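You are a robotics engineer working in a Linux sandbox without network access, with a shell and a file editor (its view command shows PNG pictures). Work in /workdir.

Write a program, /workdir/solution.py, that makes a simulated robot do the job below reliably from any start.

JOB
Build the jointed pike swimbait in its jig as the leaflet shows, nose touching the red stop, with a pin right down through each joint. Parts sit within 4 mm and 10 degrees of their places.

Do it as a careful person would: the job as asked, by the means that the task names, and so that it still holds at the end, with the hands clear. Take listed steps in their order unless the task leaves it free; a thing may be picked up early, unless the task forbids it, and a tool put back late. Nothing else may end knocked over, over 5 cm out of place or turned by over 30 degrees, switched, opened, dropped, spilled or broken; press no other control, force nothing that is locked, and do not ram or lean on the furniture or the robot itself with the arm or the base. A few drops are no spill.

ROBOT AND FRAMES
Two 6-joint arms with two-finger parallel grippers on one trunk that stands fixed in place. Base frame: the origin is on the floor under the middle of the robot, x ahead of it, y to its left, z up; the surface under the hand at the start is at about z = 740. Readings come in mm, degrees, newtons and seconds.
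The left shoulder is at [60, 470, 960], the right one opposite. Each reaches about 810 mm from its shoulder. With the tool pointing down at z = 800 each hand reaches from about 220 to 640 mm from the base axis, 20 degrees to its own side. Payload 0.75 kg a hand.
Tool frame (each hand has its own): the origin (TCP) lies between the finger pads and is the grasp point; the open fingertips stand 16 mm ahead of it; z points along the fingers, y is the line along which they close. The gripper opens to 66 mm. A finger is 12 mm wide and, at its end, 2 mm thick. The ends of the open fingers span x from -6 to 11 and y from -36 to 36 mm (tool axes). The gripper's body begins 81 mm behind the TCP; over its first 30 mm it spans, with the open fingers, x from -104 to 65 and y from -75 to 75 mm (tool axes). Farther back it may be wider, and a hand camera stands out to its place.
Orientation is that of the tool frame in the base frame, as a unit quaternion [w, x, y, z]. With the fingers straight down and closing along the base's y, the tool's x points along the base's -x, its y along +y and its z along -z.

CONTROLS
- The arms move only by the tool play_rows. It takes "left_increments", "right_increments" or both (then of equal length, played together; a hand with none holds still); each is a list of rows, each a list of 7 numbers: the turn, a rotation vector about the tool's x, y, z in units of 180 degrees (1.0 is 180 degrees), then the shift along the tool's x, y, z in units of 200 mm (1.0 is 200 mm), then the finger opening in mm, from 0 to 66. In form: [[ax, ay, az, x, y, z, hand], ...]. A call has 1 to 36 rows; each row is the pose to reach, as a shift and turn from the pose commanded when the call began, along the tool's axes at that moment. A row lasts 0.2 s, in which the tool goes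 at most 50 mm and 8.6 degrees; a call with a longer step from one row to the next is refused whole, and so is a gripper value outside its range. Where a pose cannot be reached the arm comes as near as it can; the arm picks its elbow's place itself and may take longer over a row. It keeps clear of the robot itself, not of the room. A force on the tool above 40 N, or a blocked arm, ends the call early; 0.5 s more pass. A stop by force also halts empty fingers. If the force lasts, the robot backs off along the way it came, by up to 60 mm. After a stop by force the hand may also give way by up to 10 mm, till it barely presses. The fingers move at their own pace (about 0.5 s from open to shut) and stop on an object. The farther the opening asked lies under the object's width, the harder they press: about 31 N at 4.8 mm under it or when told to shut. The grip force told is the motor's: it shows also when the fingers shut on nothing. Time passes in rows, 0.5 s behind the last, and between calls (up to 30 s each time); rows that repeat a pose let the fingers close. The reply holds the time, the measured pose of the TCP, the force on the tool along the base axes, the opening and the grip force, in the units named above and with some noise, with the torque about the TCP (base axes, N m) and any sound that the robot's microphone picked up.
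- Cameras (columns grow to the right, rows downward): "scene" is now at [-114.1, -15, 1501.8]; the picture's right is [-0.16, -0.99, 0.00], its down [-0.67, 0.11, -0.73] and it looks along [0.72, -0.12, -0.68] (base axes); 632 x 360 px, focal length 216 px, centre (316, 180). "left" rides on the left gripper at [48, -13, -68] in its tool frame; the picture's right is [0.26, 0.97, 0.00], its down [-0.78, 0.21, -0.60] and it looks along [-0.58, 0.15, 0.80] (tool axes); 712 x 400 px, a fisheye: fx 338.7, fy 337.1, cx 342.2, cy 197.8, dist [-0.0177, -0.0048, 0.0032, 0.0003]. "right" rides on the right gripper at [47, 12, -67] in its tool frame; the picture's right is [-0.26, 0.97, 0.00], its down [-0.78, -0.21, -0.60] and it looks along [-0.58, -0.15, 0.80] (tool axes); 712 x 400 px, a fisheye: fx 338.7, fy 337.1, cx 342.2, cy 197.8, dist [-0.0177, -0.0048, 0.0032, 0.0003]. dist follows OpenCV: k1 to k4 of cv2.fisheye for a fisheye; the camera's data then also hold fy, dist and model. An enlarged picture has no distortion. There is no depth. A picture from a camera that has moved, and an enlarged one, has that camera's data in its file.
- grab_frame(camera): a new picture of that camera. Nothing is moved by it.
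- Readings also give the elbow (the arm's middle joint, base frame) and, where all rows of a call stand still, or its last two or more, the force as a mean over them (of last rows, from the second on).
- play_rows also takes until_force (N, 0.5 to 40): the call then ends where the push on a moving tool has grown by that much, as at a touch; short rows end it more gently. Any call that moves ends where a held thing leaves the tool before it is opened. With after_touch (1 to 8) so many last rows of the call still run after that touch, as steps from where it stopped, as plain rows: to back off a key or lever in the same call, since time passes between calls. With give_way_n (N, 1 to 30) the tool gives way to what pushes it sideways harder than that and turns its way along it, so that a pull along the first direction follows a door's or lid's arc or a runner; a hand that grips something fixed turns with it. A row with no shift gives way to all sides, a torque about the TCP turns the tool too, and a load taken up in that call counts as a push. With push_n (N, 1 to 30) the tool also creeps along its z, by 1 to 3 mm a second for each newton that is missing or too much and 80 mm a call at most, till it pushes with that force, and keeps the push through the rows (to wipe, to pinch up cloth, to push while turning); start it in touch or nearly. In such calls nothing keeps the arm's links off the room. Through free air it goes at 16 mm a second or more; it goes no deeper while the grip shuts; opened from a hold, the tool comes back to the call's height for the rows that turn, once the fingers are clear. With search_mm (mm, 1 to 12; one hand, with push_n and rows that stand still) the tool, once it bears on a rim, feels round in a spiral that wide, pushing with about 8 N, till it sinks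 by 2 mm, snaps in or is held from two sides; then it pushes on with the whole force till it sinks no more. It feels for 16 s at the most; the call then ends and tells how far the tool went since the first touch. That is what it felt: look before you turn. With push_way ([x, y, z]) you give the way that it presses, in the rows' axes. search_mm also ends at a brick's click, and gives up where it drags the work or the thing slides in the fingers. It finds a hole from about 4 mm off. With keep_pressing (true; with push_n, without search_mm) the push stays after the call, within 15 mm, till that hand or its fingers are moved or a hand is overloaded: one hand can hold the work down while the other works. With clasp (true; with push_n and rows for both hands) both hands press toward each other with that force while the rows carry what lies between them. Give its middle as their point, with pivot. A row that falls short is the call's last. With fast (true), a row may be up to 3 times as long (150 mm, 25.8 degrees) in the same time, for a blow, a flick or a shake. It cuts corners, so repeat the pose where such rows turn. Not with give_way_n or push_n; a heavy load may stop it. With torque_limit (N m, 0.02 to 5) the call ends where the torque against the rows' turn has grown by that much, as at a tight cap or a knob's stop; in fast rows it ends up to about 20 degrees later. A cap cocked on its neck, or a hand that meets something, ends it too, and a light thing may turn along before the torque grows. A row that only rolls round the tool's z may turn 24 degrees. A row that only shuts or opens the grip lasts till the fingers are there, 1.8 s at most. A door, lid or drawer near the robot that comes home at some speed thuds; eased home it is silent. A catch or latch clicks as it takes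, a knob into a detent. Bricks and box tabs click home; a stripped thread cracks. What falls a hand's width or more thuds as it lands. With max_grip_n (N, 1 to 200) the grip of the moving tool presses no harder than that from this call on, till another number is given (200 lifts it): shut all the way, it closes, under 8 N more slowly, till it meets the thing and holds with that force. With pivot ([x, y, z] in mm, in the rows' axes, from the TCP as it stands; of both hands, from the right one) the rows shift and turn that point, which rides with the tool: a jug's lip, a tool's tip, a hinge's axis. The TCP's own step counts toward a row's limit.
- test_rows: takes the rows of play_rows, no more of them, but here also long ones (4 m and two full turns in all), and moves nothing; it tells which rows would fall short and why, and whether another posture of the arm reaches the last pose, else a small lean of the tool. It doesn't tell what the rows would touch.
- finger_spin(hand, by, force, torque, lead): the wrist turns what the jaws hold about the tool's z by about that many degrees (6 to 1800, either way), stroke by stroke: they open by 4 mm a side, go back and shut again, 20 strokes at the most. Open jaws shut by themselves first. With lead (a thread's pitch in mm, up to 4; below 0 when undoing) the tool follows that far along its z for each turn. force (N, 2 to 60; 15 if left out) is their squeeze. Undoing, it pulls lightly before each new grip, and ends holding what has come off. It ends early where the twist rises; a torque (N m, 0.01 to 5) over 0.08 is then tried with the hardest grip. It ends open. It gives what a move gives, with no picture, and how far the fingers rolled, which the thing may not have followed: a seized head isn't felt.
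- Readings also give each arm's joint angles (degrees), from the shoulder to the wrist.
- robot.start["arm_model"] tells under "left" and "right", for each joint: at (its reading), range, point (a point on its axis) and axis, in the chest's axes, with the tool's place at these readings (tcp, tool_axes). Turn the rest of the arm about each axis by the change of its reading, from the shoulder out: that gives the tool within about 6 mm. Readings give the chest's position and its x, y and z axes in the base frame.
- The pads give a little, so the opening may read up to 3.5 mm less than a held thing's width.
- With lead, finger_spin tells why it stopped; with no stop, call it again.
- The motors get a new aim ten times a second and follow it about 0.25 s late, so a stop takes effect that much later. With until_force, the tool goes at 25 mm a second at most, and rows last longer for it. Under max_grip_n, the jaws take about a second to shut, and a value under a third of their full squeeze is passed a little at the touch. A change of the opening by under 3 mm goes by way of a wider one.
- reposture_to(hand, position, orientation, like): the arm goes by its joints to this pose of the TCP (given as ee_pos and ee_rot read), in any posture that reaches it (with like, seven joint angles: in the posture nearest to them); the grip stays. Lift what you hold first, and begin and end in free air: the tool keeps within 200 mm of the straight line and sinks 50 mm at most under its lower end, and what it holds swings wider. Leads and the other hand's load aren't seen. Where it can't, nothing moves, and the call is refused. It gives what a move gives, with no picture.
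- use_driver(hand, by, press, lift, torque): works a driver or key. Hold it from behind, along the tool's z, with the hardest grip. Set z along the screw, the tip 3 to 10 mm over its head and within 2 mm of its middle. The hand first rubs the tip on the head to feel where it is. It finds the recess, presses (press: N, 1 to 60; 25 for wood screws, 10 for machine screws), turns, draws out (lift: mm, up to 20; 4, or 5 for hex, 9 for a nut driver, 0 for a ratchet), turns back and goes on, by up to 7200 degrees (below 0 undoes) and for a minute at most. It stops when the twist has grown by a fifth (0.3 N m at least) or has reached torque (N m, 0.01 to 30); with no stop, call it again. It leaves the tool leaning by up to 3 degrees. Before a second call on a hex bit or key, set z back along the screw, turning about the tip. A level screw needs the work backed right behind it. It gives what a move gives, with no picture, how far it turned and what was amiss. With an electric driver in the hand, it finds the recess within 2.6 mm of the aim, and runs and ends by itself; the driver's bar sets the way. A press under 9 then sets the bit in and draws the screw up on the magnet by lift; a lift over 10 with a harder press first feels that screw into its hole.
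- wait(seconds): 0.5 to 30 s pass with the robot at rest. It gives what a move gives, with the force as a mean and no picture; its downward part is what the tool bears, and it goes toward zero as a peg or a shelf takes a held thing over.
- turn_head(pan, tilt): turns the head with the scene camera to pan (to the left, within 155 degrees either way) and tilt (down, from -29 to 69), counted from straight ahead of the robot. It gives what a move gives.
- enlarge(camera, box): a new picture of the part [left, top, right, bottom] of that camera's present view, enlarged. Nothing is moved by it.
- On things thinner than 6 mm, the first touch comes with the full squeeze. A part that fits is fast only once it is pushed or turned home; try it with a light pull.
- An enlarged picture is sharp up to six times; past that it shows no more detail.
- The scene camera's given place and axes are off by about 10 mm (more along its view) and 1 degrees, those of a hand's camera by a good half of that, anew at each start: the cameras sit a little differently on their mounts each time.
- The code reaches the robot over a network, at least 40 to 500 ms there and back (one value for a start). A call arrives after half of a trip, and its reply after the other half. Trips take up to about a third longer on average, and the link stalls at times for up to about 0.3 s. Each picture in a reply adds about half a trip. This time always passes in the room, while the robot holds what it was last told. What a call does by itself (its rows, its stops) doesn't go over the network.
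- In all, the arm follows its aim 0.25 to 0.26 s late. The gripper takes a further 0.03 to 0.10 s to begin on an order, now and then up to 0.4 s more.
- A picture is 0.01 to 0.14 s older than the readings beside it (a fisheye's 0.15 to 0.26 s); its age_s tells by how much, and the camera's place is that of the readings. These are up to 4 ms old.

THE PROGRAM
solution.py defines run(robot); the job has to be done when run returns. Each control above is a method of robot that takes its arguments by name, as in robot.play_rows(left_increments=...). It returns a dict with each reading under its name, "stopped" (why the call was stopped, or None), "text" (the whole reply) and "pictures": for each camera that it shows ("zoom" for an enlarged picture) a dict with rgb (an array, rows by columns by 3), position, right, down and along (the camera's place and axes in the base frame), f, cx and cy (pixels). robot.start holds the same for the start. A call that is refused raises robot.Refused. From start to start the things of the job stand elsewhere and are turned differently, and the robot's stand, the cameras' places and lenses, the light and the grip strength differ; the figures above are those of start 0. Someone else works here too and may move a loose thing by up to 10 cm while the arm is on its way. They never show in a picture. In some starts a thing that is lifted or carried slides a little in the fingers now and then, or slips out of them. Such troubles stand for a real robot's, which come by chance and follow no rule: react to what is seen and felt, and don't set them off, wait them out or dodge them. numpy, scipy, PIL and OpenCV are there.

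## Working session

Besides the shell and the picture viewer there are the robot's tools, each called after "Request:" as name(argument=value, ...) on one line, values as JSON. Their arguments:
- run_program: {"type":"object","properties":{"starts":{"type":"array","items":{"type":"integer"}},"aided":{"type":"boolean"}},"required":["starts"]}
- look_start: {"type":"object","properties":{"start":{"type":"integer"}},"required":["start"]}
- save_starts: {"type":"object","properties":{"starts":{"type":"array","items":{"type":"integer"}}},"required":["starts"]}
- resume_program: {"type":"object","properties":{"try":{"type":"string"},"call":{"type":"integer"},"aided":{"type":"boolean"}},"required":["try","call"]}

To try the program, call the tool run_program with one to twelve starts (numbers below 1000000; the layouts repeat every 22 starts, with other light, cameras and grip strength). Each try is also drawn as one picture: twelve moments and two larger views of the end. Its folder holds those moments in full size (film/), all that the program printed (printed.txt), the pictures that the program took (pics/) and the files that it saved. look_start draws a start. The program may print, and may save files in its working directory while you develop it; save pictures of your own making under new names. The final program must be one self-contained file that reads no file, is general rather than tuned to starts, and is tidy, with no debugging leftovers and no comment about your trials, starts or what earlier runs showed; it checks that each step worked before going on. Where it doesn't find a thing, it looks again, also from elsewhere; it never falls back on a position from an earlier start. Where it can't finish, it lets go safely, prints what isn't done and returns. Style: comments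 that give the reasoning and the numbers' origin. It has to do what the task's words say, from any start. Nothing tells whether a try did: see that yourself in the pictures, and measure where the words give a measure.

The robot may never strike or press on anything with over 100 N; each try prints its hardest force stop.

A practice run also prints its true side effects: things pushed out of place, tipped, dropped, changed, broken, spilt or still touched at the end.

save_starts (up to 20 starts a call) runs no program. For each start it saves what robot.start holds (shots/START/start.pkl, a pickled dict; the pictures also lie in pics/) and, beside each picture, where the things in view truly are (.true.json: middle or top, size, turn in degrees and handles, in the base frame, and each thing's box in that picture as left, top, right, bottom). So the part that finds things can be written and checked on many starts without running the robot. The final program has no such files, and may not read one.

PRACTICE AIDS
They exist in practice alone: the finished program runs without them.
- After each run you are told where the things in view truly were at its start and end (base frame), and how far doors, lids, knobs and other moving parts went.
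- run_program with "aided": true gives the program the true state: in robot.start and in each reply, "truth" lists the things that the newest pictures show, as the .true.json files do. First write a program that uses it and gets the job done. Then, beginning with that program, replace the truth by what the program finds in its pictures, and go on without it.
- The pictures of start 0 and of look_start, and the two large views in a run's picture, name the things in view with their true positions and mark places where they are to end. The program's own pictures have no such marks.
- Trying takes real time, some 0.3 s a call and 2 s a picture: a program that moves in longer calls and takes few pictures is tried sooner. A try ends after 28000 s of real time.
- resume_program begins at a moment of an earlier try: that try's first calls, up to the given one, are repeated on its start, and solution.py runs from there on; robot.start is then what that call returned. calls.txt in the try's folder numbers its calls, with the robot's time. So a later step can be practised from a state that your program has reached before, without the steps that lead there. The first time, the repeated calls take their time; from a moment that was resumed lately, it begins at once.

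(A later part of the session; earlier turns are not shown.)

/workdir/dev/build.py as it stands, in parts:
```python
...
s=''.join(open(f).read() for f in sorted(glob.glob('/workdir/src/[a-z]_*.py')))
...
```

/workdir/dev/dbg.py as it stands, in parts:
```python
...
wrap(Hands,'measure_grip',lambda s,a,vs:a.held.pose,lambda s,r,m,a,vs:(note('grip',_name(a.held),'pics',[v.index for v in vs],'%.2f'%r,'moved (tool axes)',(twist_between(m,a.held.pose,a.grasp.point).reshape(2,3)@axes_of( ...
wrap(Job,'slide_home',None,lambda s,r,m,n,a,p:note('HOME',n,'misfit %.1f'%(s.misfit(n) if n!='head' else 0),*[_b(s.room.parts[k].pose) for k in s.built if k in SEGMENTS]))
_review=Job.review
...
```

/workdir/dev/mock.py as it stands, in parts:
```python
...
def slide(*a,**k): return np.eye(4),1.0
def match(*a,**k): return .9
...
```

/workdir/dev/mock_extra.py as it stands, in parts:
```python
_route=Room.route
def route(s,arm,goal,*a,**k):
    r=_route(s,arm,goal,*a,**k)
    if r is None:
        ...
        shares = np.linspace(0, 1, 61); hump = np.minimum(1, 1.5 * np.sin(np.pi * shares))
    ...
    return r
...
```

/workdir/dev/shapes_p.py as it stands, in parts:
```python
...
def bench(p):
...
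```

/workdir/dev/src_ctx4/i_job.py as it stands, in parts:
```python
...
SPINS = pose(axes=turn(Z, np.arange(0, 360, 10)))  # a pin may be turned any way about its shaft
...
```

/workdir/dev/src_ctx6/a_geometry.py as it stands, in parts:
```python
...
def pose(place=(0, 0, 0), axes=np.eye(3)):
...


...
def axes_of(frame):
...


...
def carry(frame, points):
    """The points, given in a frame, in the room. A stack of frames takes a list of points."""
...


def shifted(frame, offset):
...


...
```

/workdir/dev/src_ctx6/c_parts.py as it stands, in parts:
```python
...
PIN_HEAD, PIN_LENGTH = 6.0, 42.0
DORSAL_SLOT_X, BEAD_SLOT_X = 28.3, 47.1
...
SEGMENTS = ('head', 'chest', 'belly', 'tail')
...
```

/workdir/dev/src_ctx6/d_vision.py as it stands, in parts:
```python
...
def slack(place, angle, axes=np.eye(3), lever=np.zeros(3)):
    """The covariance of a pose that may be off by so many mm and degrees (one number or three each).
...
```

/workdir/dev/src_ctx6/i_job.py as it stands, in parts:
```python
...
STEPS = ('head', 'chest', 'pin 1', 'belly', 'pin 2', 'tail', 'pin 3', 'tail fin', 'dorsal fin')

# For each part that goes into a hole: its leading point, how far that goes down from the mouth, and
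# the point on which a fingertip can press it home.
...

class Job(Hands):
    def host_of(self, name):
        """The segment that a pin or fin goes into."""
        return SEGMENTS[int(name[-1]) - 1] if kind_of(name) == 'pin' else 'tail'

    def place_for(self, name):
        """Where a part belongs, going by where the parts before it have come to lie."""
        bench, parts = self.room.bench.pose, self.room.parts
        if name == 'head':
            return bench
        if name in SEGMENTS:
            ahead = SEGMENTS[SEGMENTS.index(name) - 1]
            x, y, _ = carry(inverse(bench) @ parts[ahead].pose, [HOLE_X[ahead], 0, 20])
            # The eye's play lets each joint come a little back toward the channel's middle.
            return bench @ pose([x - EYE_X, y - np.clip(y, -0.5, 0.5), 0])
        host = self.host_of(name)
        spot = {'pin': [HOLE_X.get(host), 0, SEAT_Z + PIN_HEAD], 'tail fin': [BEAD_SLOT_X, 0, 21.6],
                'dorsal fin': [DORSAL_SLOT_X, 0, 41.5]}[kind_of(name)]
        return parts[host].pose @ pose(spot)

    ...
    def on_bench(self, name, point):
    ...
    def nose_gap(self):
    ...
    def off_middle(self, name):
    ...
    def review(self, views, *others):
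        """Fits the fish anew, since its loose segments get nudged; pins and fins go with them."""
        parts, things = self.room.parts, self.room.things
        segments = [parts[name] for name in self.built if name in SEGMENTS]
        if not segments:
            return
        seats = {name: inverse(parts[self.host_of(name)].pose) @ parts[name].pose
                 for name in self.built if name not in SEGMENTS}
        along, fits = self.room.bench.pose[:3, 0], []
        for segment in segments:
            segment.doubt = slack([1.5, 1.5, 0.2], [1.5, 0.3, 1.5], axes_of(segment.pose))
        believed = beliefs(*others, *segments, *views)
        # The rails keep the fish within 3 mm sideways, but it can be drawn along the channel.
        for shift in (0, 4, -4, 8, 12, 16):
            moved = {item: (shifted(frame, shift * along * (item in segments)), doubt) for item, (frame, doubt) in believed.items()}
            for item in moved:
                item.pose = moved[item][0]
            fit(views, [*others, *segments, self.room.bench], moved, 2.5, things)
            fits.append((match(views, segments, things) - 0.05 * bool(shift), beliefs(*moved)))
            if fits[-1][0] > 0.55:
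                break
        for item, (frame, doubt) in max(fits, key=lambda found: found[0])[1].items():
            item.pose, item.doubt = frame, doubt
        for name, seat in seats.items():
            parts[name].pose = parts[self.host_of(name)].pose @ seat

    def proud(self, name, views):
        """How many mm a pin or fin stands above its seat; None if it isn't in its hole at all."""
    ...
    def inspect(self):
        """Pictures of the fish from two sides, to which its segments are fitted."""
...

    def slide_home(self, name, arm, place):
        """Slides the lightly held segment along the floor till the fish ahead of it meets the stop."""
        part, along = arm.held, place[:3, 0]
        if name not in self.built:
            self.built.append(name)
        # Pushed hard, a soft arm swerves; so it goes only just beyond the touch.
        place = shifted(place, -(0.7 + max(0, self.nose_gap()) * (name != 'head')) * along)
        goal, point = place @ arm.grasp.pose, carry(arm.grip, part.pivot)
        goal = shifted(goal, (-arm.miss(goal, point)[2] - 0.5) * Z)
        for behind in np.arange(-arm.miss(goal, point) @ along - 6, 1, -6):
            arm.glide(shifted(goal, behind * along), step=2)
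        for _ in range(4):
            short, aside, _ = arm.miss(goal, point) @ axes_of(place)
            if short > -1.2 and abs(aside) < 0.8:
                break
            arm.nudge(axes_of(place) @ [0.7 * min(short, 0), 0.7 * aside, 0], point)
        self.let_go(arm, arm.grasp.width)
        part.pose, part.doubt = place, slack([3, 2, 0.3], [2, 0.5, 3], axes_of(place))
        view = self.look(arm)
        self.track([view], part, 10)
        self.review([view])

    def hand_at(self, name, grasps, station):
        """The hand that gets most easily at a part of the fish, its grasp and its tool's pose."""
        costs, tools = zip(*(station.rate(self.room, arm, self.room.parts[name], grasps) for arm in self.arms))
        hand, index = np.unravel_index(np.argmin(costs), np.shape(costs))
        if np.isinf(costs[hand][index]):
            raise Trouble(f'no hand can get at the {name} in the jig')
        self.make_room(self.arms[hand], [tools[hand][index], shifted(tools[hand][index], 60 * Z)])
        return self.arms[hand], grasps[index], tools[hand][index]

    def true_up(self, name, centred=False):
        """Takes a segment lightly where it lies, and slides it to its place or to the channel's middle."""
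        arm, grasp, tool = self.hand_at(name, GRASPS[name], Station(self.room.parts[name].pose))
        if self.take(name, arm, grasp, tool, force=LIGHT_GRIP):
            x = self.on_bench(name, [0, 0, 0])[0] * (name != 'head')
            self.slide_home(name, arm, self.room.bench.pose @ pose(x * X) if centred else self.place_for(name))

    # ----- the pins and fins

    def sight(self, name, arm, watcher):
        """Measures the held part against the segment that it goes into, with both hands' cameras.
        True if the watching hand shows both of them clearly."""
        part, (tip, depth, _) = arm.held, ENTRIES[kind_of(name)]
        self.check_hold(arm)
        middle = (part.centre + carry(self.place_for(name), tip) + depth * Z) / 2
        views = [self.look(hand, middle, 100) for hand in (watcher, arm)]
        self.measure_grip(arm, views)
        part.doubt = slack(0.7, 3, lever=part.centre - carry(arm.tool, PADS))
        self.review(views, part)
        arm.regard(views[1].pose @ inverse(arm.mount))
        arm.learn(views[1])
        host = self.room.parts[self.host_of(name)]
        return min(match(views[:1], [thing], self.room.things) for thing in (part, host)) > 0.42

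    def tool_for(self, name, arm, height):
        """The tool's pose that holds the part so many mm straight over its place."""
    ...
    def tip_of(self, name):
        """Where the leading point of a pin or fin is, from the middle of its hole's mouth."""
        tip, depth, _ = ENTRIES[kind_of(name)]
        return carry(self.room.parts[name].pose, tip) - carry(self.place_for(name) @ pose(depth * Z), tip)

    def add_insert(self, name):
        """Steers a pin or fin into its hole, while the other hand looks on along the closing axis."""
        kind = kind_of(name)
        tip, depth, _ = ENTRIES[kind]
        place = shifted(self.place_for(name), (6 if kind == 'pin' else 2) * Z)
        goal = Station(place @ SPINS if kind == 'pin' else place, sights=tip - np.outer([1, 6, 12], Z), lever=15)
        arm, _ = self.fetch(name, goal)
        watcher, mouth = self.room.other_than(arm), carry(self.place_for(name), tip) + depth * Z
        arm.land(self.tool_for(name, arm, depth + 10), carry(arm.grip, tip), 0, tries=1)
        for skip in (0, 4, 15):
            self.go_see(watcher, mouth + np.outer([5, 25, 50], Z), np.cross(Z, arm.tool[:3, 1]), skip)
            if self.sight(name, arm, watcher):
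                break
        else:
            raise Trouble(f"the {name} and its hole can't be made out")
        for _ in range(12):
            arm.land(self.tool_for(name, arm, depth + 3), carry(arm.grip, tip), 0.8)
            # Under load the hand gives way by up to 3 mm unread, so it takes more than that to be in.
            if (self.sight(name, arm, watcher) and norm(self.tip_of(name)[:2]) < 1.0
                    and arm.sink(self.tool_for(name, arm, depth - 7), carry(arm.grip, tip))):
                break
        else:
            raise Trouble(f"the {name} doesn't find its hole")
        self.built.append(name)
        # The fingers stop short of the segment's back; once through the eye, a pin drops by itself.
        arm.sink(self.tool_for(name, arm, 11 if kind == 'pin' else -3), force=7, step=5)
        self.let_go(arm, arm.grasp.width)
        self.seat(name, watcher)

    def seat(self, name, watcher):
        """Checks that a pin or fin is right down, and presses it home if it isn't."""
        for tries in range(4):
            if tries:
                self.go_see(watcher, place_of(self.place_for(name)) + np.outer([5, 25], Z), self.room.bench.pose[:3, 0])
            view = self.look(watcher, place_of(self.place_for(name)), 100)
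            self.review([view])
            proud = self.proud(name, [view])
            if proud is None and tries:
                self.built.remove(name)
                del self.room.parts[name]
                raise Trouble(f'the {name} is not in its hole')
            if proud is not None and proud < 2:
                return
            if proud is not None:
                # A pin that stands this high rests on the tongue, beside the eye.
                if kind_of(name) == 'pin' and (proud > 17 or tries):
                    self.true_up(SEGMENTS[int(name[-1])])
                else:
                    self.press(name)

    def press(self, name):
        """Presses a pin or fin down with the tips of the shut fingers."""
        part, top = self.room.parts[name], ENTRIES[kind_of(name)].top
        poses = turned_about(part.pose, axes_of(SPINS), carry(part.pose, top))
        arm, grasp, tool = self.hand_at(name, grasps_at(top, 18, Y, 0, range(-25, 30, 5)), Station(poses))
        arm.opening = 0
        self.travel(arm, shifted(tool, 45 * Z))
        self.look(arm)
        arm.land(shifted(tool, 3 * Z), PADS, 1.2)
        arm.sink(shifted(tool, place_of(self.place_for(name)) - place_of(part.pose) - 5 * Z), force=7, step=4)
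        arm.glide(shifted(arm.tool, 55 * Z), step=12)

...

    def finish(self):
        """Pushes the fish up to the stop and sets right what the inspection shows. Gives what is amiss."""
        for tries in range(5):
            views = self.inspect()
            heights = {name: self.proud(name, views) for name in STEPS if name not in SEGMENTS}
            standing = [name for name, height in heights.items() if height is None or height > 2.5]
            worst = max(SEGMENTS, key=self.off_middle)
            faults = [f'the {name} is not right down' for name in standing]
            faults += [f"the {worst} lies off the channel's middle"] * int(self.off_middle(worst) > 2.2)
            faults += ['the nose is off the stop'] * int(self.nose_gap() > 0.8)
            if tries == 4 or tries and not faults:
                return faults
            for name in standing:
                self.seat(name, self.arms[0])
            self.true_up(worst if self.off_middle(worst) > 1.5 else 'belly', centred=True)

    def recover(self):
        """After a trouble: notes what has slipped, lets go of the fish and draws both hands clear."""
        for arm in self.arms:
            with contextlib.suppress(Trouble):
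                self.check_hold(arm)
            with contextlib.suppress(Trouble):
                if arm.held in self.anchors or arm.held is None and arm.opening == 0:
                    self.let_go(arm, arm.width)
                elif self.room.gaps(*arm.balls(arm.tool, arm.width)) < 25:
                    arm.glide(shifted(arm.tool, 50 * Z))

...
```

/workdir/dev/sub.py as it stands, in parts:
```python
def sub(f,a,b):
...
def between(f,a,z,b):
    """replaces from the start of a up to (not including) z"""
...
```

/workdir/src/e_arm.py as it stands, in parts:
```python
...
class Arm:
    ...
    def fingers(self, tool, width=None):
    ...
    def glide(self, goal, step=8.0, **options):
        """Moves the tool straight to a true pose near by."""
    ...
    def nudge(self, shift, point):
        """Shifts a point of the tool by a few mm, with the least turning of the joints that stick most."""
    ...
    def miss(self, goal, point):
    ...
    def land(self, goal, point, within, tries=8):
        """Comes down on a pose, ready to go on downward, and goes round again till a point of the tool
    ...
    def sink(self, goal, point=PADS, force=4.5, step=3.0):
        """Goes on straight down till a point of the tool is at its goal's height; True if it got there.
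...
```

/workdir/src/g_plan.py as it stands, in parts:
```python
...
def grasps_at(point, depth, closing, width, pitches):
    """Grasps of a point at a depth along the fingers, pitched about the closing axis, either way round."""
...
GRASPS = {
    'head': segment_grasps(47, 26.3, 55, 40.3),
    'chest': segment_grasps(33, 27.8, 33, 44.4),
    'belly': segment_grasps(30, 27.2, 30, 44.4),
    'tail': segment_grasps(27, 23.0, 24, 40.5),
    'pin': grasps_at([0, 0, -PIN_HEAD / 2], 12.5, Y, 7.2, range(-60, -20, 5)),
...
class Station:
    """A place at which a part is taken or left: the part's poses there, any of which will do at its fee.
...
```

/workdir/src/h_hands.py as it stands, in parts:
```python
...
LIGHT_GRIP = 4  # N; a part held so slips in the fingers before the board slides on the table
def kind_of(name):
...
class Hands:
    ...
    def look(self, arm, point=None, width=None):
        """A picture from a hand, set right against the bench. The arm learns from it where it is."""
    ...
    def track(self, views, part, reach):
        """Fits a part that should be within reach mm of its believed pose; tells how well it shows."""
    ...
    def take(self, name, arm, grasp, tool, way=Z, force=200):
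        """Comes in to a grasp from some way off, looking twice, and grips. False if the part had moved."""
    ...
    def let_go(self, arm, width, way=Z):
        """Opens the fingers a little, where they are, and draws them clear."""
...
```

```bash
cd /workdir && cat > /tmp/e3.py <<'EOF'
exec(open('/workdir/dev/sub.py').read())
f='src/i_job.py'
between(f,'''# For each part that goes into a hole''','''class Job''','''# For each part that goes into a hole: its leading point, how far that goes down from the mouth, the
# height over the mouth at which it clears the segment's back, and the height over its seat at which it
# is let go. Pins and the dorsal fin drop the rest of the way; the tail fin hangs out and has to be pushed.
Entry = collections.namedtuple('Entry', 'tip depth hover last')
ENTRIES = {'pin': Entry([0, 0, -PIN_LENGTH], PIN_LENGTH - PIN_HEAD, 8, 11),
           'tail fin': Entry([0, 0, -10.3], 23.3, 5, -2),
           'dorsal fin': Entry([0, 0, -15], 13.5, 5.5, 1.5)}


''')
sub(f,"[BEAD_SLOT_X, 0, 21.6]","[BEAD_SLOT_X, 0, 22.3]")
between(f,'''        # The rails keep the fish within 3 mm''','''            moved = {''','''        # The rails keep the fish within 3 mm sideways, but it slides along the channel as far as the stop.
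        gap = max(0, self.nose_gap())
        for shift in sorted(np.r_[0, np.arange(0, gap + 26, 4) - gap], key=abs):
''')
sub(f,"if fits[-1][0] > 0.55:","if fits[-1][0] > 0.58:")
between(f,'''    def slide_home(self''','''    def hand_at(''','''    def slide(self, name, arm, place):
        """Slides a lightly held part of the fish to a place, at the height that it has, and lets it go."""
        part, along = arm.held, place[:3, 0]
        goal, point = place @ arm.grasp.pose, carry(arm.grip, arm.grasp.point)
        goal = shifted(goal, (-arm.miss(goal, point)[2] - 0.5) * Z)
        for behind in np.arange(-arm.miss(goal, point) @ along - 6, 1, -6):
            arm.glide(shifted(goal, behind * along), step=2)
        for _ in range(4):
            short, aside, _ = arm.miss(goal, point) @ axes_of(place)
            if short > -1.2 and abs(aside) < 0.8:
                break
            arm.nudge(axes_of(place) @ [0.7 * min(short, 0), 0.7 * aside, 0], point)
        self.let_go(arm, arm.grasp.width)
        if name in SEGMENTS:
            part.pose, part.doubt = place, slack([3, 2, 0.3], [2, 0.5, 3], axes_of(place))
        else:
            part.pose, part = self.place_for(name), self.room.parts[self.host_of(name)]
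            part.doubt = slack([1, 2, 0.3], [2, 0.5, 4], axes_of(place))
        view = self.look(arm)
        self.track([view], part, 10)
        self.review([view])

    def slide_home(self, name, arm, place):
        """Slides a segment to its place, and on till the fish ahead of it meets the stop."""
        back = -place[:3, 0] * (max(0, self.nose_gap()) if name != 'head' else 0)
        for built in self.built:
            if built != name:
                self.room.parts[built].pose = shifted(self.room.parts[built].pose, back)
        if name not in self.built:
            self.built.append(name)
        # Pushed hard, a soft arm swerves; so it goes only just beyond the touch.
        self.slide(name, arm, shifted(place, back - 0.7 * place[:3, 0]))

''')
between(f,'''    def true_up(self''','''    # ----- the pins and fins''','''    def grab(self, name, force):
        """Takes a part of the fish where it lies. Gives the hand, or None if the part was not as believed."""
        arm, grasp, tool = self.hand_at(name, GRASPS[kind_of(name)], Station(self.room.parts[name].pose))
        return arm if self.take(name, arm, grasp, tool, force=force) else None

    def true_up(self, name, centred=False):
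        """Takes a part lightly, and slides it to its place or to the channel's middle."""
        arm = self.grab(name, LIGHT_GRIP)
        if arm:
            x, _, z = self.on_bench(name, [0, 0, 0])
            if name in SEGMENTS:
                self.slide_home(name, arm, self.room.bench.pose @ pose(x * X) if centred and name != 'head' else self.place_for(name))
            else:
                self.slide(name, arm, self.room.bench.pose @ pose([x, 0, z]))

''')
sub(f,"part, (tip, depth, _) = arm.held, ENTRIES[kind_of(name)]","part, (tip, depth, *_) = arm.held, ENTRIES[kind_of(name)]")
sub(f,'''        host = self.room.parts[self.host_of(name)]
        return min(match(views[:1], [thing], self.room.things) for thing in (part, host)) > 0.42''','''        host, things = self.room.parts[self.host_of(name)], self.room.things
        return match(views[:1], [part], things) > 0.4 and match(views[:1], [host], things) > 0.55''')
sub(f,'''        tip, depth, _ = ENTRIES[kind_of(name)]
        return carry''','''        tip, depth, *_ = ENTRIES[kind_of(name)]
        return carry''')
sub(f,"        tip, depth, _ = ENTRIES[kind]\n","        tip, depth, hover, _ = ENTRIES[kind]\n")
sub(f,"arm.land(self.tool_for(name, arm, depth + 10), carry(arm.grip, tip), 0, tries=1)","arm.land(self.tool_for(name, arm, depth + hover + 4), carry(arm.grip, tip), 0, tries=1)")
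sub(f,"arm.land(self.tool_for(name, arm, depth + 3), carry(arm.grip, tip), 0.8)","arm.land(self.tool_for(name, arm, depth + hover), carry(arm.grip, tip), 0.8)")
between(f,'''        # The fingers stop short of the segment's back;''','''    def seat(self''','''        self.push_home(name, arm)
        self.seat(name, watcher)

    def push_home(self, name, arm):
        arm.sink(self.tool_for(name, arm, ENTRIES[kind_of(name)].last), force=7, step=5)
        self.let_go(arm, arm.grasp.width)

''')
between(f,'''            if proud is not None and proud < 2:''','''        arm.opening = 0
        self.travel''','''            if proud is None:
                continue
            if proud < 2.5:
                return
            if kind_of(name) != 'pin':
                arm = self.grab(name, 200)
                if arm:
                    self.push_home(name, arm)
            elif proud > 17 or tries:  # a pin that stands this high rests on the tongue, beside the eye
                self.true_up(SEGMENTS[int(name[-1])])
            else:
                self.press(name)

    def press(self, name):
        """Presses a pin down with the tips of the shut fingers."""
        part = self.room.parts[name]
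        arm, grasp, tool = self.hand_at(name, grasps_at([0, 0, 0], 18, Y, 0, range(-25, 30, 5)), Station(part.pose @ SPINS))
''')
between(f,'''    def finish(self):''','''    def recover(''','''    def finish(self):
        """Sets right what an inspection shows, one thing at a time. Gives what is still amiss."""
        for tries in range(7):
            views = self.inspect()
            heights = {name: self.proud(name, views) for name in STEPS if name not in SEGMENTS}
            standing = [name for name, height in heights.items() if height is None or height > 2.5]
            # The tail is swung to the middle by its fin, where the hand's errors count least.
            astray = [name for name in ('head', 'chest', 'belly', 'tail fin', 'tail') if self.off_middle(name) > 2.2]
            faults = [f'the {name} is not right down' for name in standing]
            faults += [f"the {name} lies off the channel's middle" for name in astray]
            faults += ['the nose is off the stop'] * int(self.nose_gap() > 0.7)
            if tries == 6 or not faults:
                return faults
            if standing:
                self.seat(standing[0], self.arms[0])
            else:
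                self.true_up(astray[0] if astray and self.nose_gap() <= 0.7 else 'belly', centred=True)

''')
EOF
python3 /tmp/e3.py && sed -i "s/wrap(Job,'slide_home',None,lambda s,r,m,n,a,p:note('HOME',n,'misfit %.1f'%(s.misfit(n) if n!='head' else 0)/wrap(Job,'slide',None,lambda s,r,m,n,a,p:note('HOME',n,'misfit %.1f'%(s.misfit(n) if n in SEGMENTS[1:] else 0)/" dev/dbg.py && cat >> dev/mock_extra.py <<'EOF'
_finish=Job.finish
def finish(s):
    if os.environ.get('FIX'):
        s.true_up('tail fin',centred=True); s.press('pin 2')
        for n in('dorsal fin','tail fin'): s.push_home(n,s.grab(n,200))
        for n in SEGMENTS: s.true_up(n,centred=True)
    return _finish(s)
Job.finish=finish
EOF
python3 dev/build.py dbg.py && FIX=1 python3 dev/mock.py 0 4 8 && grep -h "TROUBLE\|NOROUTE\|Error" /tmp/mock/{0,4,8}/log.txt | head; grep -h "take\|TRUE_UP\|PRESS" /tmp/mock/4/log.txt | tail -14 | cut -c1-120
```

```text
2187 lines
[]
start 0 built 9 calls 432 sim 593 cpu 12
[]
start 4 built 9 calls 431 sim 566 cpu 11
[]
start 8 built 9 calls 443 sim 605 cpu 20
 177  245.4 NOROUTE left [ -27.   54.   51.  -18.   50. -144.] [-67.  44.  74.  27.  41. 125.]
 282  383.9 take dorsal fin left at [ 4.  0. 10.] tilt 47 camera down
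 325  432.5 TRUE_UP tail fin {'centred': True}
 325  432.5 take tail fin right at [45.  0. 13.] tilt 30 camera up
 338  446.9 PRESS pin 2
 348  467.2 take dorsal fin left at [ 4.  0. 10.] tilt 25 camera up
 360  482.8 take tail fin right at [45.  0. 13.] tilt 30 camera up
 372  497.8 TRUE_UP head {'centred': True}
 372  497.8 take head left at [47.  0. 22.] tilt 10 camera up
 384  511.3 TRUE_UP chest {'centred': True}
 384  511.3 take chest left at [33.  0. 22.] tilt 10 camera up
 396  522.8 TRUE_UP belly {'centred': True}
 396  522.8 take belly left at [30.  0. 22.] tilt 20 camera up
 408  534.3 TRUE_UP tail {'centred': True}
 409  538.4 take tail left at [27.  0. 22.] tilt 20 camera up
```

Request:
run_program(starts=[44,45,46,47,49,50,51,53,54,55,56,62], aided=true)

```text
start 44: the program ran to its end; ended at 575 s after 308 calls; force stops 0; side effects: pk pin0 is still touched; picture: runs/028_start44/film.png
truly, at the start (base frame, mm): pike head middle [379.0, 300.0, 761.0], turned -109.0 degrees; pike chest segment middle [467.0, 223.0, 773.0], turned -5.0 degrees; pike belly segment middle [389.0, 1.0, 762.0], turned -178.0 degrees; pike tail segment middle [585.0, 369.0, 772.0], turned 75.0 degrees; tail fin middle [600.0, 72.0, 774.0], turned -90.0 degrees; dorsal fin middle [600.0, -22.0, 779.0], turned -90.0 degrees; swimbait jig middle [485.0, 47.0, 771.0], turned -90.0 degrees; swimbait board middle [530.0, 50.0, 756.0], turned -90.0 degrees; black lead middle [521.0, -415.0, 742.0]
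truly, at the end (base frame, mm): pike head middle [484.0, 139.0, 790.0], turned -92.0 degrees; pike chest segment middle [484.0, 83.0, 791.0], turned -91.0 degrees; pike belly segment middle [389.0, 1.0, 762.0], turned -178.0 degrees; pike tail segment middle [585.0, 369.0, 772.0], turned 75.0 degrees; hinge pin middle [306.0, -544.0, 980.0], turned -78.0 degrees; hinge pin middle [559.0, -174.0, 772.0], turned -90.0 degrees; hinge pin middle [559.0, -209.0, 772.0], turned -90.0 degrees; tail fin middle [600.0, 72.0, 774.0], turned -90.0 degrees; dorsal fin middle [600.0, -22.0, 779.0], turned -90.0 degrees; yellow lead middle [520.0, -500.0, 742.0]; yellow lead middle [520.0, 515.0, 742.0]; black lead middle [521.0, 600.0, 742.0]; black lead middle [521.0, -415.0, 742.0]; yellow plug middle [648.0, 535.0, 747.0], turned -90.0 degrees; yellow plug middle [648.0, 495.0, 747.0], turned -90.0 degrees; black plug middle [646.0, 580.0, 747.0], turned -90.0 degrees
the head has slipped out of the left hand
the pin 1 and its hole can't be made out
the pin 1 and its hole can't be made out
the pin 1 doesn't find its hole
the pin 1 and its hole can't be made out
the pin 1 and its hole can't be made out

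start 45: the program ran to its end; ended at 589 s after 374 calls; force stops 0; side effects: pk pin1 is still touched; picture: runs/028_start45/film.png
truly, at the start (base frame, mm): pike head middle [455.0, 333.0, 772.0], turned -76.0 degrees; pike chest segment middle [609.0, 330.0, 773.0], turned -9.0 degrees; pike belly segment middle [442.0, -223.0, 773.0], turned 150.0 degrees; pike tail segment middle [519.0, 341.0, 772.0], turned -115.0 degrees; tail fin middle [600.0, 72.0, 774.0], turned -90.0 degrees; dorsal fin middle [600.0, -22.0, 779.0], turned -90.0 degrees; swimbait jig middle [485.0, 47.0, 771.0], turned -90.0 degrees; swimbait board middle [530.0, 50.0, 756.0], turned -90.0 degrees
truly, at the end (base frame, mm): pike head middle [484.0, 139.0, 790.0], turned -90.0 degrees; pike chest segment middle [483.0, 83.0, 791.0], turned -90.0 degrees; pike belly segment middle [484.0, 36.0, 791.0], turned -90.0 degrees; pike tail segment middle [519.0, 341.0, 772.0], turned -115.0 degrees; hinge pin middle [484.0, 109.0, 794.0], turned -21.0 degrees; hinge pin middle [319.0, -532.0, 977.0], turned -82.0 degrees; hinge pin middle [559.0, -209.0, 772.0], turned -90.0 degrees; tail fin middle [600.0, 72.0, 774.0], turned -90.0 degrees; dorsal fin middle [600.0, -22.0, 779.0], turned -90.0 degrees; yellow lead middle [520.0, 515.0, 742.0]; black lead middle [521.0, 600.0, 742.0]; yellow lead middle [520.0, -500.0, 742.0]; black lead middle [521.0, -415.0, 742.0]; yellow plug middle [648.0, 535.0, 747.0], turned -90.0 degrees; black plug middle [646.0, 580.0, 747.0], turned -90.0 degrees; yellow plug middle [648.0, 495.0, 747.0], turned -90.0 degrees
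the pin 2 and its hole can't be made out
the pin 2 doesn't find its hole
the pin 2 and its hole can't be made out
the pin 2 and its hole can't be made out
the pin 2 and its hole can't be made out
the pin 2 and its hole can't be made out

start 46: the program ran to its end; ended at 263 s after 156 calls; force stops 0; side effects: pk pin0 is still touched; picture: runs/028_start46/film.png
truly, at the start (base frame, mm): pike head middle [588.0, 174.0, 772.0], turned 177.0 degrees; pike chest segment middle [607.0, 276.0, 773.0], turned -134.0 degrees; pike belly segment middle [382.0, 155.0, 765.0], turned -25.0 degrees; pike tail segment middle [526.0, 433.0, 751.0], turned 34.0 degrees; hinge pin middle [559.0, -139.0, 772.0], turned -90.0 degrees; hinge pin middle [559.0, -174.0, 772.0], turned -90.0 degrees; hinge pin middle [559.0, -209.0, 772.0], turned -90.0 degrees; tail fin middle [600.0, 72.0, 774.0], turned -90.0 degrees; dorsal fin middle [600.0, -22.0, 779.0], turned -90.0 degrees; swimbait jig middle [485.0, 47.0, 771.0], turned -90.0 degrees; swimbait board middle [530.0, 50.0, 756.0], turned -90.0 degrees; black lead middle [521.0, -415.0, 742.0]; black plug middle [646.0, -395.0, 747.0], turned -90.0 degrees; yellow lead middle [520.0, -500.0, 742.0]; black plug middle [646.0, -435.0, 747.0], turned -90.0 degrees
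truly, at the end (base frame, mm): pike head middle [483.0, 138.0, 790.0], turned -91.0 degrees; pike chest segment middle [483.0, 83.0, 791.0], turned -90.0 degrees; pike belly segment middle [382.0, 155.0, 765.0], turned -25.0 degrees; pike tail segment middle [526.0, 433.0, 751.0], turned 34.0 degrees; hinge pin middle [312.0, -529.0, 981.0], turned -89.0 degrees; hinge pin middle [559.0, -174.0, 772.0], turned -90.0 degrees; hinge pin middle [559.0, -209.0, 772.0], turned -90.0 degrees; tail fin middle [600.0, 72.0, 774.0], turned -90.0 degrees; dorsal fin middle [600.0, -22.0, 779.0], turned -90.0 degrees; yellow lead middle [520.0, 515.0, 742.0]; black lead middle [521.0, 600.0, 742.0]; yellow lead middle [520.0, -500.0, 742.0]; black lead middle [521.0, -415.0, 742.0]; yellow plug middle [648.0, 535.0, 747.0], turned -90.0 degrees; black plug middle [646.0, 580.0, 747.0], turned -90.0 degrees; yellow plug middle [648.0, 495.0, 747.0], turned -90.0 degrees
the pin 1 and its hole can't be made out
the pin 1 and its hole can't be made out
the pin 1 and its hole can't be made out
no hand can bring the pin 1 to its place
no hand can bring the pin 1 to its place
no hand can bring the pin 1 to its place

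start 47: the program ran to its end; ended at 273 s after 155 calls; force stops 0; side effects: pk pin0 is still touched; picture: runs/028_start47/film.png
truly, at the start (base frame, mm): pike head middle [402.0, 339.0, 771.0], turned 150.0 degrees; pike chest segment middle [484.0, 357.0, 773.0], turned 95.0 degrees; pike belly segment middle [440.0, -220.0, 773.0], turned 14.0 degrees; pike tail segment middle [447.0, 267.0, 772.0], turned -50.0 degrees; tail fin middle [600.0, 72.0, 774.0], turned -90.0 degrees; dorsal fin middle [600.0, -22.0, 779.0], turned -90.0 degrees; swimbait jig middle [485.0, 47.0, 771.0], turned -90.0 degrees; swimbait board middle [530.0, 50.0, 756.0], turned -90.0 degrees
truly, at the end (base frame, mm): pike head middle [484.0, 139.0, 790.0], turned -91.0 degrees; pike chest segment middle [484.0, 83.0, 791.0], turned -90.0 degrees; pike belly segment middle [440.0, -220.0, 773.0], turned 14.0 degrees; pike tail segment middle [447.0, 267.0, 772.0], turned -50.0 degrees; hinge pin middle [298.0, -547.0, 978.0], turned -87.0 degrees; hinge pin middle [559.0, -174.0, 772.0], turned -90.0 degrees; hinge pin middle [559.0, -209.0, 772.0], turned -90.0 degrees; tail fin middle [600.0, 72.0, 774.0], turned -90.0 degrees; dorsal fin middle [600.0, -22.0, 779.0], turned -90.0 degrees; yellow lead middle [520.0, -500.0, 742.0]; yellow lead middle [520.0, 515.0, 742.0]; black lead middle [521.0, 600.0, 742.0]; black lead middle [521.0, -415.0, 742.0]; yellow plug middle [648.0, -520.0, 747.0], turned -90.0 degrees; yellow plug middle [648.0, 535.0, 747.0], turned -90.0 degrees; yellow plug middle [648.0, 495.0, 747.0], turned -90.0 degrees
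the left arm was stopped (stopped in row 9 (left hand): the held thing left the tool; the commanded pose is now the measured one)
the pin 1 and its hole can't be made out
no hand can bring the pin 1 to its place
no hand can bring the pin 1 to its place
no hand can bring the pin 1 to its place
no hand can bring the pin 1 to its place

start 49: the program ran to its end; ended at 777 s after 515 calls; force stops 0; side effects: none; picture: runs/028_start49/film.png
truly, at the start (base frame, mm): pike head middle [530.0, 284.0, 772.0], turned -102.0 degrees; pike chest segment middle [575.0, 177.0, 773.0], turned -109.0 degrees; pike belly segment middle [625.0, -256.0, 773.0], turned -64.0 degrees; pike tail segment middle [476.0, 426.0, 761.0], turned -83.0 degrees; tail fin middle [600.0, 72.0, 774.0], turned -90.0 degrees; dorsal fin middle [600.0, -22.0, 779.0], turned -90.0 degrees; swimbait jig middle [485.0, 47.0, 771.0], turned -90.0 degrees; black lead middle [521.0, 600.0, 742.0]; yellow lead middle [520.0, 515.0, 742.0]; swimbait board middle [530.0, 50.0, 756.0], turned -90.0 degrees
truly, at the end (base frame, mm): pike head middle [484.0, 139.0, 790.0], turned -89.0 degrees; pike chest segment middle [485.0, 83.0, 791.0], turned -89.0 degrees; pike belly segment middle [486.0, 36.0, 791.0], turned -89.0 degrees; pike tail segment middle [487.0, -8.0, 790.0], turned -88.0 degrees; hinge pin middle [484.0, 108.0, 794.0], turned -31.0 degrees; hinge pin middle [485.0, 59.0, 794.0], turned -94.0 degrees; hinge pin middle [487.0, 14.0, 794.0], turned -11.0 degrees; tail fin middle [486.0, -56.0, 793.0], turned -92.0 degrees; dorsal fin middle [487.0, -11.0, 815.0], turned -89.0 degrees; yellow lead middle [520.0, -500.0, 742.0]; yellow lead middle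 [520.0, 515.0, 742.0]; black lead middle [521.0, 600.0, 742.0]; black lead middle [521.0, -415.0, 742.0]; yellow plug middle [648.0, -520.0, 747.0], turned -90.0 degrees; yellow plug middle [648.0, -480.0, 747.0], turned -90.0 degrees; yellow plug middle [648.0, 495.0, 747.0], turned -90.0 degrees
[]

start 50: the program ran to its end; ended at 376 s after 251 calls; force stops 0; side effects: pk pin0 is still touched; picture: runs/028_start50/film.png
truly, at the start (base frame, mm): pike head middle [369.0, 293.0, 752.0], turned 55.0 degrees; pike chest segment middle [556.0, 302.0, 773.0], turned -5.0 degrees; pike belly segment middle [550.0, -278.0, 773.0], turned -83.0 degrees; pike tail segment middle [395.0, 129.0, 761.0], turned 99.0 degrees; hinge pin middle [559.0, -139.0, 772.0], turned -90.0 degrees; hinge pin middle [559.0, -209.0, 772.0], turned -90.0 degrees; tail fin middle [600.0, 72.0, 774.0], turned -90.0 degrees; dorsal fin middle [600.0, -22.0, 779.0], turned -90.0 degrees; swimbait jig middle [485.0, 47.0, 771.0], turned -90.0 degrees; swimbait board middle [530.0, 50.0, 756.0], turned -90.0 degrees; black lead middle [521.0, -415.0, 742.0]
truly, at the end (base frame, mm): pike head middle [483.0, 139.0, 790.0], turned -90.0 degrees; pike chest segment middle [483.0, 83.0, 791.0], turned -90.0 degrees; pike belly segment middle [550.0, -277.0, 773.0], turned -83.0 degrees; pike tail segment middle [395.0, 129.0, 761.0], turned 99.0 degrees; hinge pin middle [320.0, -519.0, 977.0], turned -89.0 degrees; tail fin middle [600.0, 72.0, 774.0], turned -90.0 degrees; dorsal fin middle [600.0, -22.0, 779.0], turned -90.0 degrees; yellow lead middle [520.0, 515.0, 742.0]; yellow lead middle [520.0, -500.0, 742.0]; black lead middle [521.0, 600.0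, 742.0]; black lead middle [521.0, -415.0, 742.0]; black plug middle [646.0, 580.0, 747.0], turned -90.0 degrees; yellow plug middle [648.0, 535.0, 747.0], turned -90.0 degrees; yellow plug middle [648.0, -520.0, 747.0], turned -90.0 degrees; yellow plug middle [648.0, 495.0, 747.0], turned -90.0 degrees; black plug middle [646.0, 620.0, 747.0], turned -90.0 degrees
the pin 1 and its hole can't be made out
the pin 1 and its hole can't be made out
the pin 1 and its hole can't be made out
the pin 1 and its hole can't be made out
the pin 1 and its hole can't be made out
the right arm does not reach

start 51: the program ran to its end; ended at 225 s after 155 calls; force stops 0; side effects: pk pin0 is still touched; picture: runs/028_start51/film.png
truly, at the start (base frame, mm): pike head middle [446.0, 310.0, 772.0], turned 139.0 degrees; pike chest segment middle [624.0, 370.0, 773.0], turned -8.0 degrees; pike belly segment middle [629.0, -263.0, 773.0], turned -1.0 degrees; pike tail segment middle [382.0, 202.0, 763.0], turned 11.0 degrees; hinge pin middle [559.0, -174.0, 772.0], turned -90.0 degrees; hinge pin middle [559.0, -209.0, 772.0], turned -90.0 degrees; tail fin middle [600.0, 72.0, 774.0], turned -90.0 degrees; dorsal fin middle [600.0, -22.0, 779.0], turned -90.0 degrees; black lead middle [521.0, -415.0, 742.0]; black plug middle [646.0, -395.0, 747.0], turned -90.0 degrees; yellow lead middle [520.0, -500.0, 742.0]; swimbait jig middle [485.0, 47.0, 771.0], turned -90.0 degrees; black plug middle [646.0, -435.0, 747.0], turned -90.0 degrees; swimbait board middle [530.0, 50.0, 756.0], turned -90.0 degrees; yellow plug middle [648.0, -480.0, 747.0], turned -90.0 degrees; yellow plug middle [648.0, -520.0, 747.0], turned -90.0 degrees
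truly, at the end (base frame, mm): pike head middle [484.0, 139.0, 790.0], turned -92.0 degrees; pike chest segment middle [483.0, 83.0, 791.0], turned -90.0 degrees; pike belly segment middle [628.0, -263.0, 773.0], turned -1.0 degrees; pike tail segment middle [382.0, 201.0, 762.0], turned 12.0 degrees; hinge pin middle [322.0, -524.0, 982.0], turned -82.0 degrees; hinge pin middle [559.0, -174.0, 772.0], turned -90.0 degrees; hinge pin middle [559.0, -209.0, 772.0], turned -90.0 degrees; tail fin middle [600.0, 72.0, 774.0], turned -90.0 degrees; dorsal fin middle [600.0, -22.0, 779.0], turned -90.0 degrees; yellow lead middle [520.0, -500.0, 742.0]; yellow lead middle [520.0, 515.0, 742.0]; black lead middle [521.0, 600.0, 742.0]; black lead middle [521.0, -415.0, 742.0]; yellow plug middle [648.0, -520.0, 747.0], turned -90.0 degrees; yellow plug middle [648.0, -480.0, 747.0], turned -90.0 degrees; black plug middle [646.0, -435.0, 747.0], turned -90.0 degrees
the pin 1 and its hole can't be made out
the pin 1 and its hole can't be made out
the pin 1 and its hole can't be made out
no hand can bring the pin 1 to its place
no hand can bring the pin 1 to its place
no hand can bring the pin 1 to its place

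start 53: the program ran to its end; ended at 703 s after 439 calls; force stops 0; side effects: none; picture: runs/028_start53/film.png
truly, at the start (base frame, mm): pike head middle [329.0, 71.0, 752.0], turned 127.0 degrees; pike chest segment middle [606.0, 225.0, 773.0], turned -43.0 degrees; pike belly segment middle [595.0, -254.0, 773.0], turned 10.0 degrees; pike tail segment middle [616.0, 305.0, 772.0], turned -118.0 degrees; hinge pin middle [559.0, -139.0, 772.0], turned -90.0 degrees; hinge pin middle [559.0, -174.0, 772.0], turned -90.0 degrees; hinge pin middle [559.0, -209.0, 772.0], turned -90.0 degrees; tail fin middle [600.0, 72.0, 774.0], turned -90.0 degrees; dorsal fin middle [600.0, -22.0, 779.0], turned -90.0 degrees; black lead middle [521.0, -415.0, 742.0]; yellow lead middle [520.0, -500.0, 742.0]; black plug middle [646.0, -395.0, 747.0], turned -90.0 degrees; black plug middle [646.0, -435.0, 747.0], turned -90.0 degrees; yellow plug middle [648.0, -480.0, 747.0], turned -90.0 degrees; yellow plug middle [648.0, -520.0, 747.0], turned -90.0 degrees; black lead middle [521.0, 600.0, 742.0]
truly, at the end (base frame, mm): pike head middle [486.0, 139.0, 790.0], turned -90.0 degrees; pike chest segment middle [486.0, 83.0, 791.0], turned -91.0 degrees; pike belly segment middle [486.0, 36.0, 791.0], turned -91.0 degrees; pike tail segment middle [485.0, -10.0, 790.0], turned -92.0 degrees; hinge pin middle [486.0, 108.0, 794.0], turned -30.0 degrees; hinge pin middle [486.0, 59.0, 794.0], turned -12.0 degrees; hinge pin middle [486.0, 14.0, 794.0], turned -101.0 degrees; tail fin middle [483.0, -57.0, 793.0], turned -93.0 degrees; dorsal fin middle [485.0, -12.0, 815.0], turned -94.0 degrees; yellow lead middle [520.0, 515.0, 742.0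]; yellow lead middle [520.0, -500.0, 742.0]; black lead middle [521.0, 600.0, 742.0]; black lead middle [521.0, -415.0, 742.0]; yellow plug middle [648.0, 535.0, 747.0], turned -90.0 degrees; black plug middle [646.0, 580.0, 747.0], turned -90.0 degrees; yellow plug middle [648.0, -520.0, 747.0], turned -90.0 degrees
[]

start 54: the program ran to its end; ended at 661 s after 430 calls; force stops 0; side effects: pk pin2 is still touched; picture: runs/028_start54/film.png
truly, at the start (base frame, mm): pike head middle [556.0, 422.0, 761.0], turned 30.0 degrees; pike chest segment middle [488.0, 433.0, 754.0], turned 23.0 degrees; pike belly segment middle [441.0, -239.0, 773.0], turned -97.0 degrees; pike tail segment middle [414.0, 298.0, 772.0], turned -161.0 degrees; tail fin middle [600.0, 72.0, 774.0], turned -90.0 degrees; dorsal fin middle [600.0, -22.0, 779.0], turned -90.0 degrees; swimbait jig middle [485.0, 47.0, 771.0], turned -90.0 degrees; swimbait board middle [530.0, 50.0, 756.0], turned -90.0 degrees
truly, at the end (base frame, mm): pike head middle [483.0, 139.0, 790.0], turned -91.0 degrees; pike chest segment middle [483.0, 83.0, 791.0], turned -91.0 degrees; pike belly segment middle [482.0, 36.0, 791.0], turned -91.0 degrees; pike tail segment middle [482.0, -8.0, 790.0], turned -91.0 degrees; hinge pin middle [482.0, 109.0, 794.0], turned -12.0 degrees; hinge pin middle [483.0, 58.0, 794.0], turned -12.0 degrees; hinge pin middle [315.0, -540.0, 973.0], turned -159.0 degrees; tail fin middle [600.0, 72.0, 774.0], turned -90.0 degrees; dorsal fin middle [600.0, -22.0, 779.0], turned -90.0 degrees; yellow lead middle [520.0, -500.0, 742.0]; yellow lead middle [520.0, 515.0, 742.0]; black lead middle [521.0, 600.0, 742.0]; black lead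 middle [521.0, -415.0, 742.0]; yellow plug middle [648.0, -520.0, 747.0], turned -90.0 degrees; yellow plug middle [648.0, 535.0, 747.0], turned -90.0 degrees; yellow plug middle [648.0, -480.0, 747.0], turned -90.0 degrees
the pin 3 and its hole can't be made out
the pin 3 and its hole can't be made out
the pin 3 and its hole can't be made out
the pin 3 and its hole can't be made out
the pin 3 and its hole can't be made out
the pin 3 and its hole can't be made out

start 55: the program ran to its end; ended at 851 s after 529 calls; force stops 0; side effects: none; picture: runs/028_start55/film.png
truly, at the start (base frame, mm): pike head middle [542.0, 358.0, 772.0], turned -123.0 degrees; pike chest segment middle [390.0, 219.0, 762.0], turned -96.0 degrees; pike belly segment middle [374.0, -109.0, 762.0], turned 102.0 degrees; pike tail segment middle [445.0, 352.0, 772.0], turned -168.0 degrees; tail fin middle [600.0, 72.0, 774.0], turned -90.0 degrees; dorsal fin middle [600.0, -22.0, 779.0], turned -90.0 degrees; swimbait jig middle [485.0, 47.0, 771.0], turned -90.0 degrees; swimbait board middle [530.0, 50.0, 756.0], turned -90.0 degrees
truly, at the end (base frame, mm): pike head middle [483.0, 139.0, 790.0], turned -89.0 degrees; pike chest segment middle [483.0, 83.0, 791.0], turned -89.0 degrees; pike belly segment middle [484.0, 36.0, 791.0], turned -88.0 degrees; pike tail segment middle [484.0, -10.0, 790.0], turned -91.0 degrees; hinge pin middle [483.0, 108.0, 794.0], turned -33.0 degrees; hinge pin middle [483.0, 59.0, 794.0], turned -32.0 degrees; hinge pin middle [485.0, 13.0, 794.0], turned -11.0 degrees; tail fin middle [483.0, -57.0, 793.0], turned -91.0 degrees; dorsal fin middle [484.0, -12.0, 815.0], turned -91.0 degrees; yellow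 lead middle [520.0, 515.0, 742.0]; yellow lead middle [520.0, -500.0, 742.0]; black lead middle [521.0, 600.0, 742.0]; black lead middle [521.0, -415.0, 742.0]; yellow plug middle [648.0, -520.0, 747.0], turned -90.0 degrees; yellow plug middle [648.0, 535.0, 747.0], turned -90.0 degrees; black plug middle [646.0, 580.0, 747.0], turned -90.0 degrees
the right arm was stopped (out of reach)
[]

start 56: the program ran to its end; ended at 781 s after 476 calls; force stops 0; side effects: none; picture: runs/028_start56/film.png
truly, at the start (base frame, mm): pike head middle [374.0, 257.0, 762.0], turned 27.0 degrees; pike chest segment middle [387.0, 66.0, 762.0], turned -85.0 degrees; pike belly segment middle [458.0, -197.0, 773.0], turned 14.0 degrees; pike tail segment middle [619.0, 376.0, 772.0], turned -97.0 degrees; tail fin middle [600.0, 73.0, 774.0], turned -90.0 degrees; dorsal fin middle [600.0, -22.0, 779.0], turned -90.0 degrees; swimbait jig middle [485.0, 48.0, 771.0], turned -90.0 degrees; swimbait board middle [530.0, 50.0, 756.0], turned -90.0 degrees
truly, at the end (base frame, mm): pike head middle [484.0, 139.0, 790.0], turned -89.0 degrees; pike chest segment middle [484.0, 83.0, 791.0], turned -92.0 degrees; pike belly segment middle [484.0, 36.0, 791.0], turned -90.0 degrees; pike tail segment middle [485.0, -10.0, 790.0], turned -90.0 degrees; hinge pin middle [484.0, 109.0, 794.0], turned 10.0 degrees; hinge pin middle [483.0, 58.0, 794.0], turned -11.0 degrees; hinge pin middle [484.0, 13.0, 794.0], turned -100.0 degrees; tail fin middle [486.0, -57.0, 793.0], turned -87.0 degrees; dorsal fin middle [485.0, -12.0, 815.0], turned -89.0 degrees; yellow lead middle [521.0, -500.0, 742.0]; yellow lead middle [520.0, 515.0, 742.0];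 black lead middle [520.0, 600.0, 742.0]; black lead middle [521.0, -415.0, 742.0]; yellow plug middle [648.0, -520.0, 747.0], turned -90.0 degrees; yellow plug middle [648.0, 535.0, 747.0], turned -90.0 degrees; black plug middle [645.0, 580.0, 747.0], turned -90.0 degrees
[]

start 62: the program ran to its end; ended at 422 s after 263 calls; force stops 0; side effects: pk pin0 is still touched; picture: runs/028_start62/film.png
truly, at the start (base frame, mm): pike head middle [370.0, 156.0, 752.0], turned -80.0 degrees; pike chest segment middle [538.0, 409.0, 762.0], turned 165.0 degrees; pike belly segment middle [364.0, 84.0, 753.0], turned -108.0 degrees; pike tail segment middle [417.0, 341.0, 772.0], turned -68.0 degrees; hinge pin middle [559.0, -139.0, 772.0], turned -90.0 degrees; hinge pin middle [559.0, -174.0, 772.0], turned -90.0 degrees; hinge pin middle [559.0, -209.0, 772.0], turned -90.0 degrees; tail fin middle [600.0, 72.0, 774.0], turned -90.0 degrees; dorsal fin middle [600.0, -22.0, 779.0], turned -90.0 degrees; swimbait jig middle [485.0, 47.0, 771.0], turned -90.0 degrees; black lead middle [521.0, -415.0, 742.0]; swimbait board middle [530.0, 50.0, 756.0], turned -90.0 degrees; yellow lead middle [520.0, -500.0, 742.0]; black plug middle [646.0, -395.0, 747.0], turned -90.0 degrees
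truly, at the end (base frame, mm): pike head middle [484.0, 139.0, 790.0], turned -90.0 degrees; pike chest segment middle [485.0, 83.0, 791.0], turned -90.0 degrees; pike belly segment middle [295.0, 38.0, 753.0], turned -111.0 degrees; pike tail segment middle [417.0, 341.0, 772.0], turned -68.0 degrees; hinge pin middle [308.0, -527.0, 980.0], turned -82.0 degrees; hinge pin middle [559.0, -174.0, 772.0], turned -90.0 degrees; hinge pin middle [559.0, -209.0, 772.0], turned -90.0 degrees; tail fin middle [600.0, 72.0, 774.0], turned -90.0 degrees; dorsal fin middle [600.0, -22.0, 779.0], turned -90.0 degrees; yellow lead middle [520.0, -500.0, 742.0]; yellow lead middle [520.0, 515.0, 742.0]; black lead middle [521.0, 600.0, 742.0]; black lead middle [521.0, -415.0, 742.0]; yellow plug middle [648.0, -520.0, 747.0], turned -90.0 degrees; yellow plug middle [648.0, 535.0, 747.0], turned -90.0 degrees; black plug middle [646.0, 580.0, 747.0], turned -90.0 degrees
the pin 1 and its hole can't be made out
the pin 1 and its hole can't be made out
the pin 1 and its hole can't be made out
the pin 1 doesn't find its hole
no hand can bring the pin 1 to its place
no hand can bring the pin 1 to its place
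```

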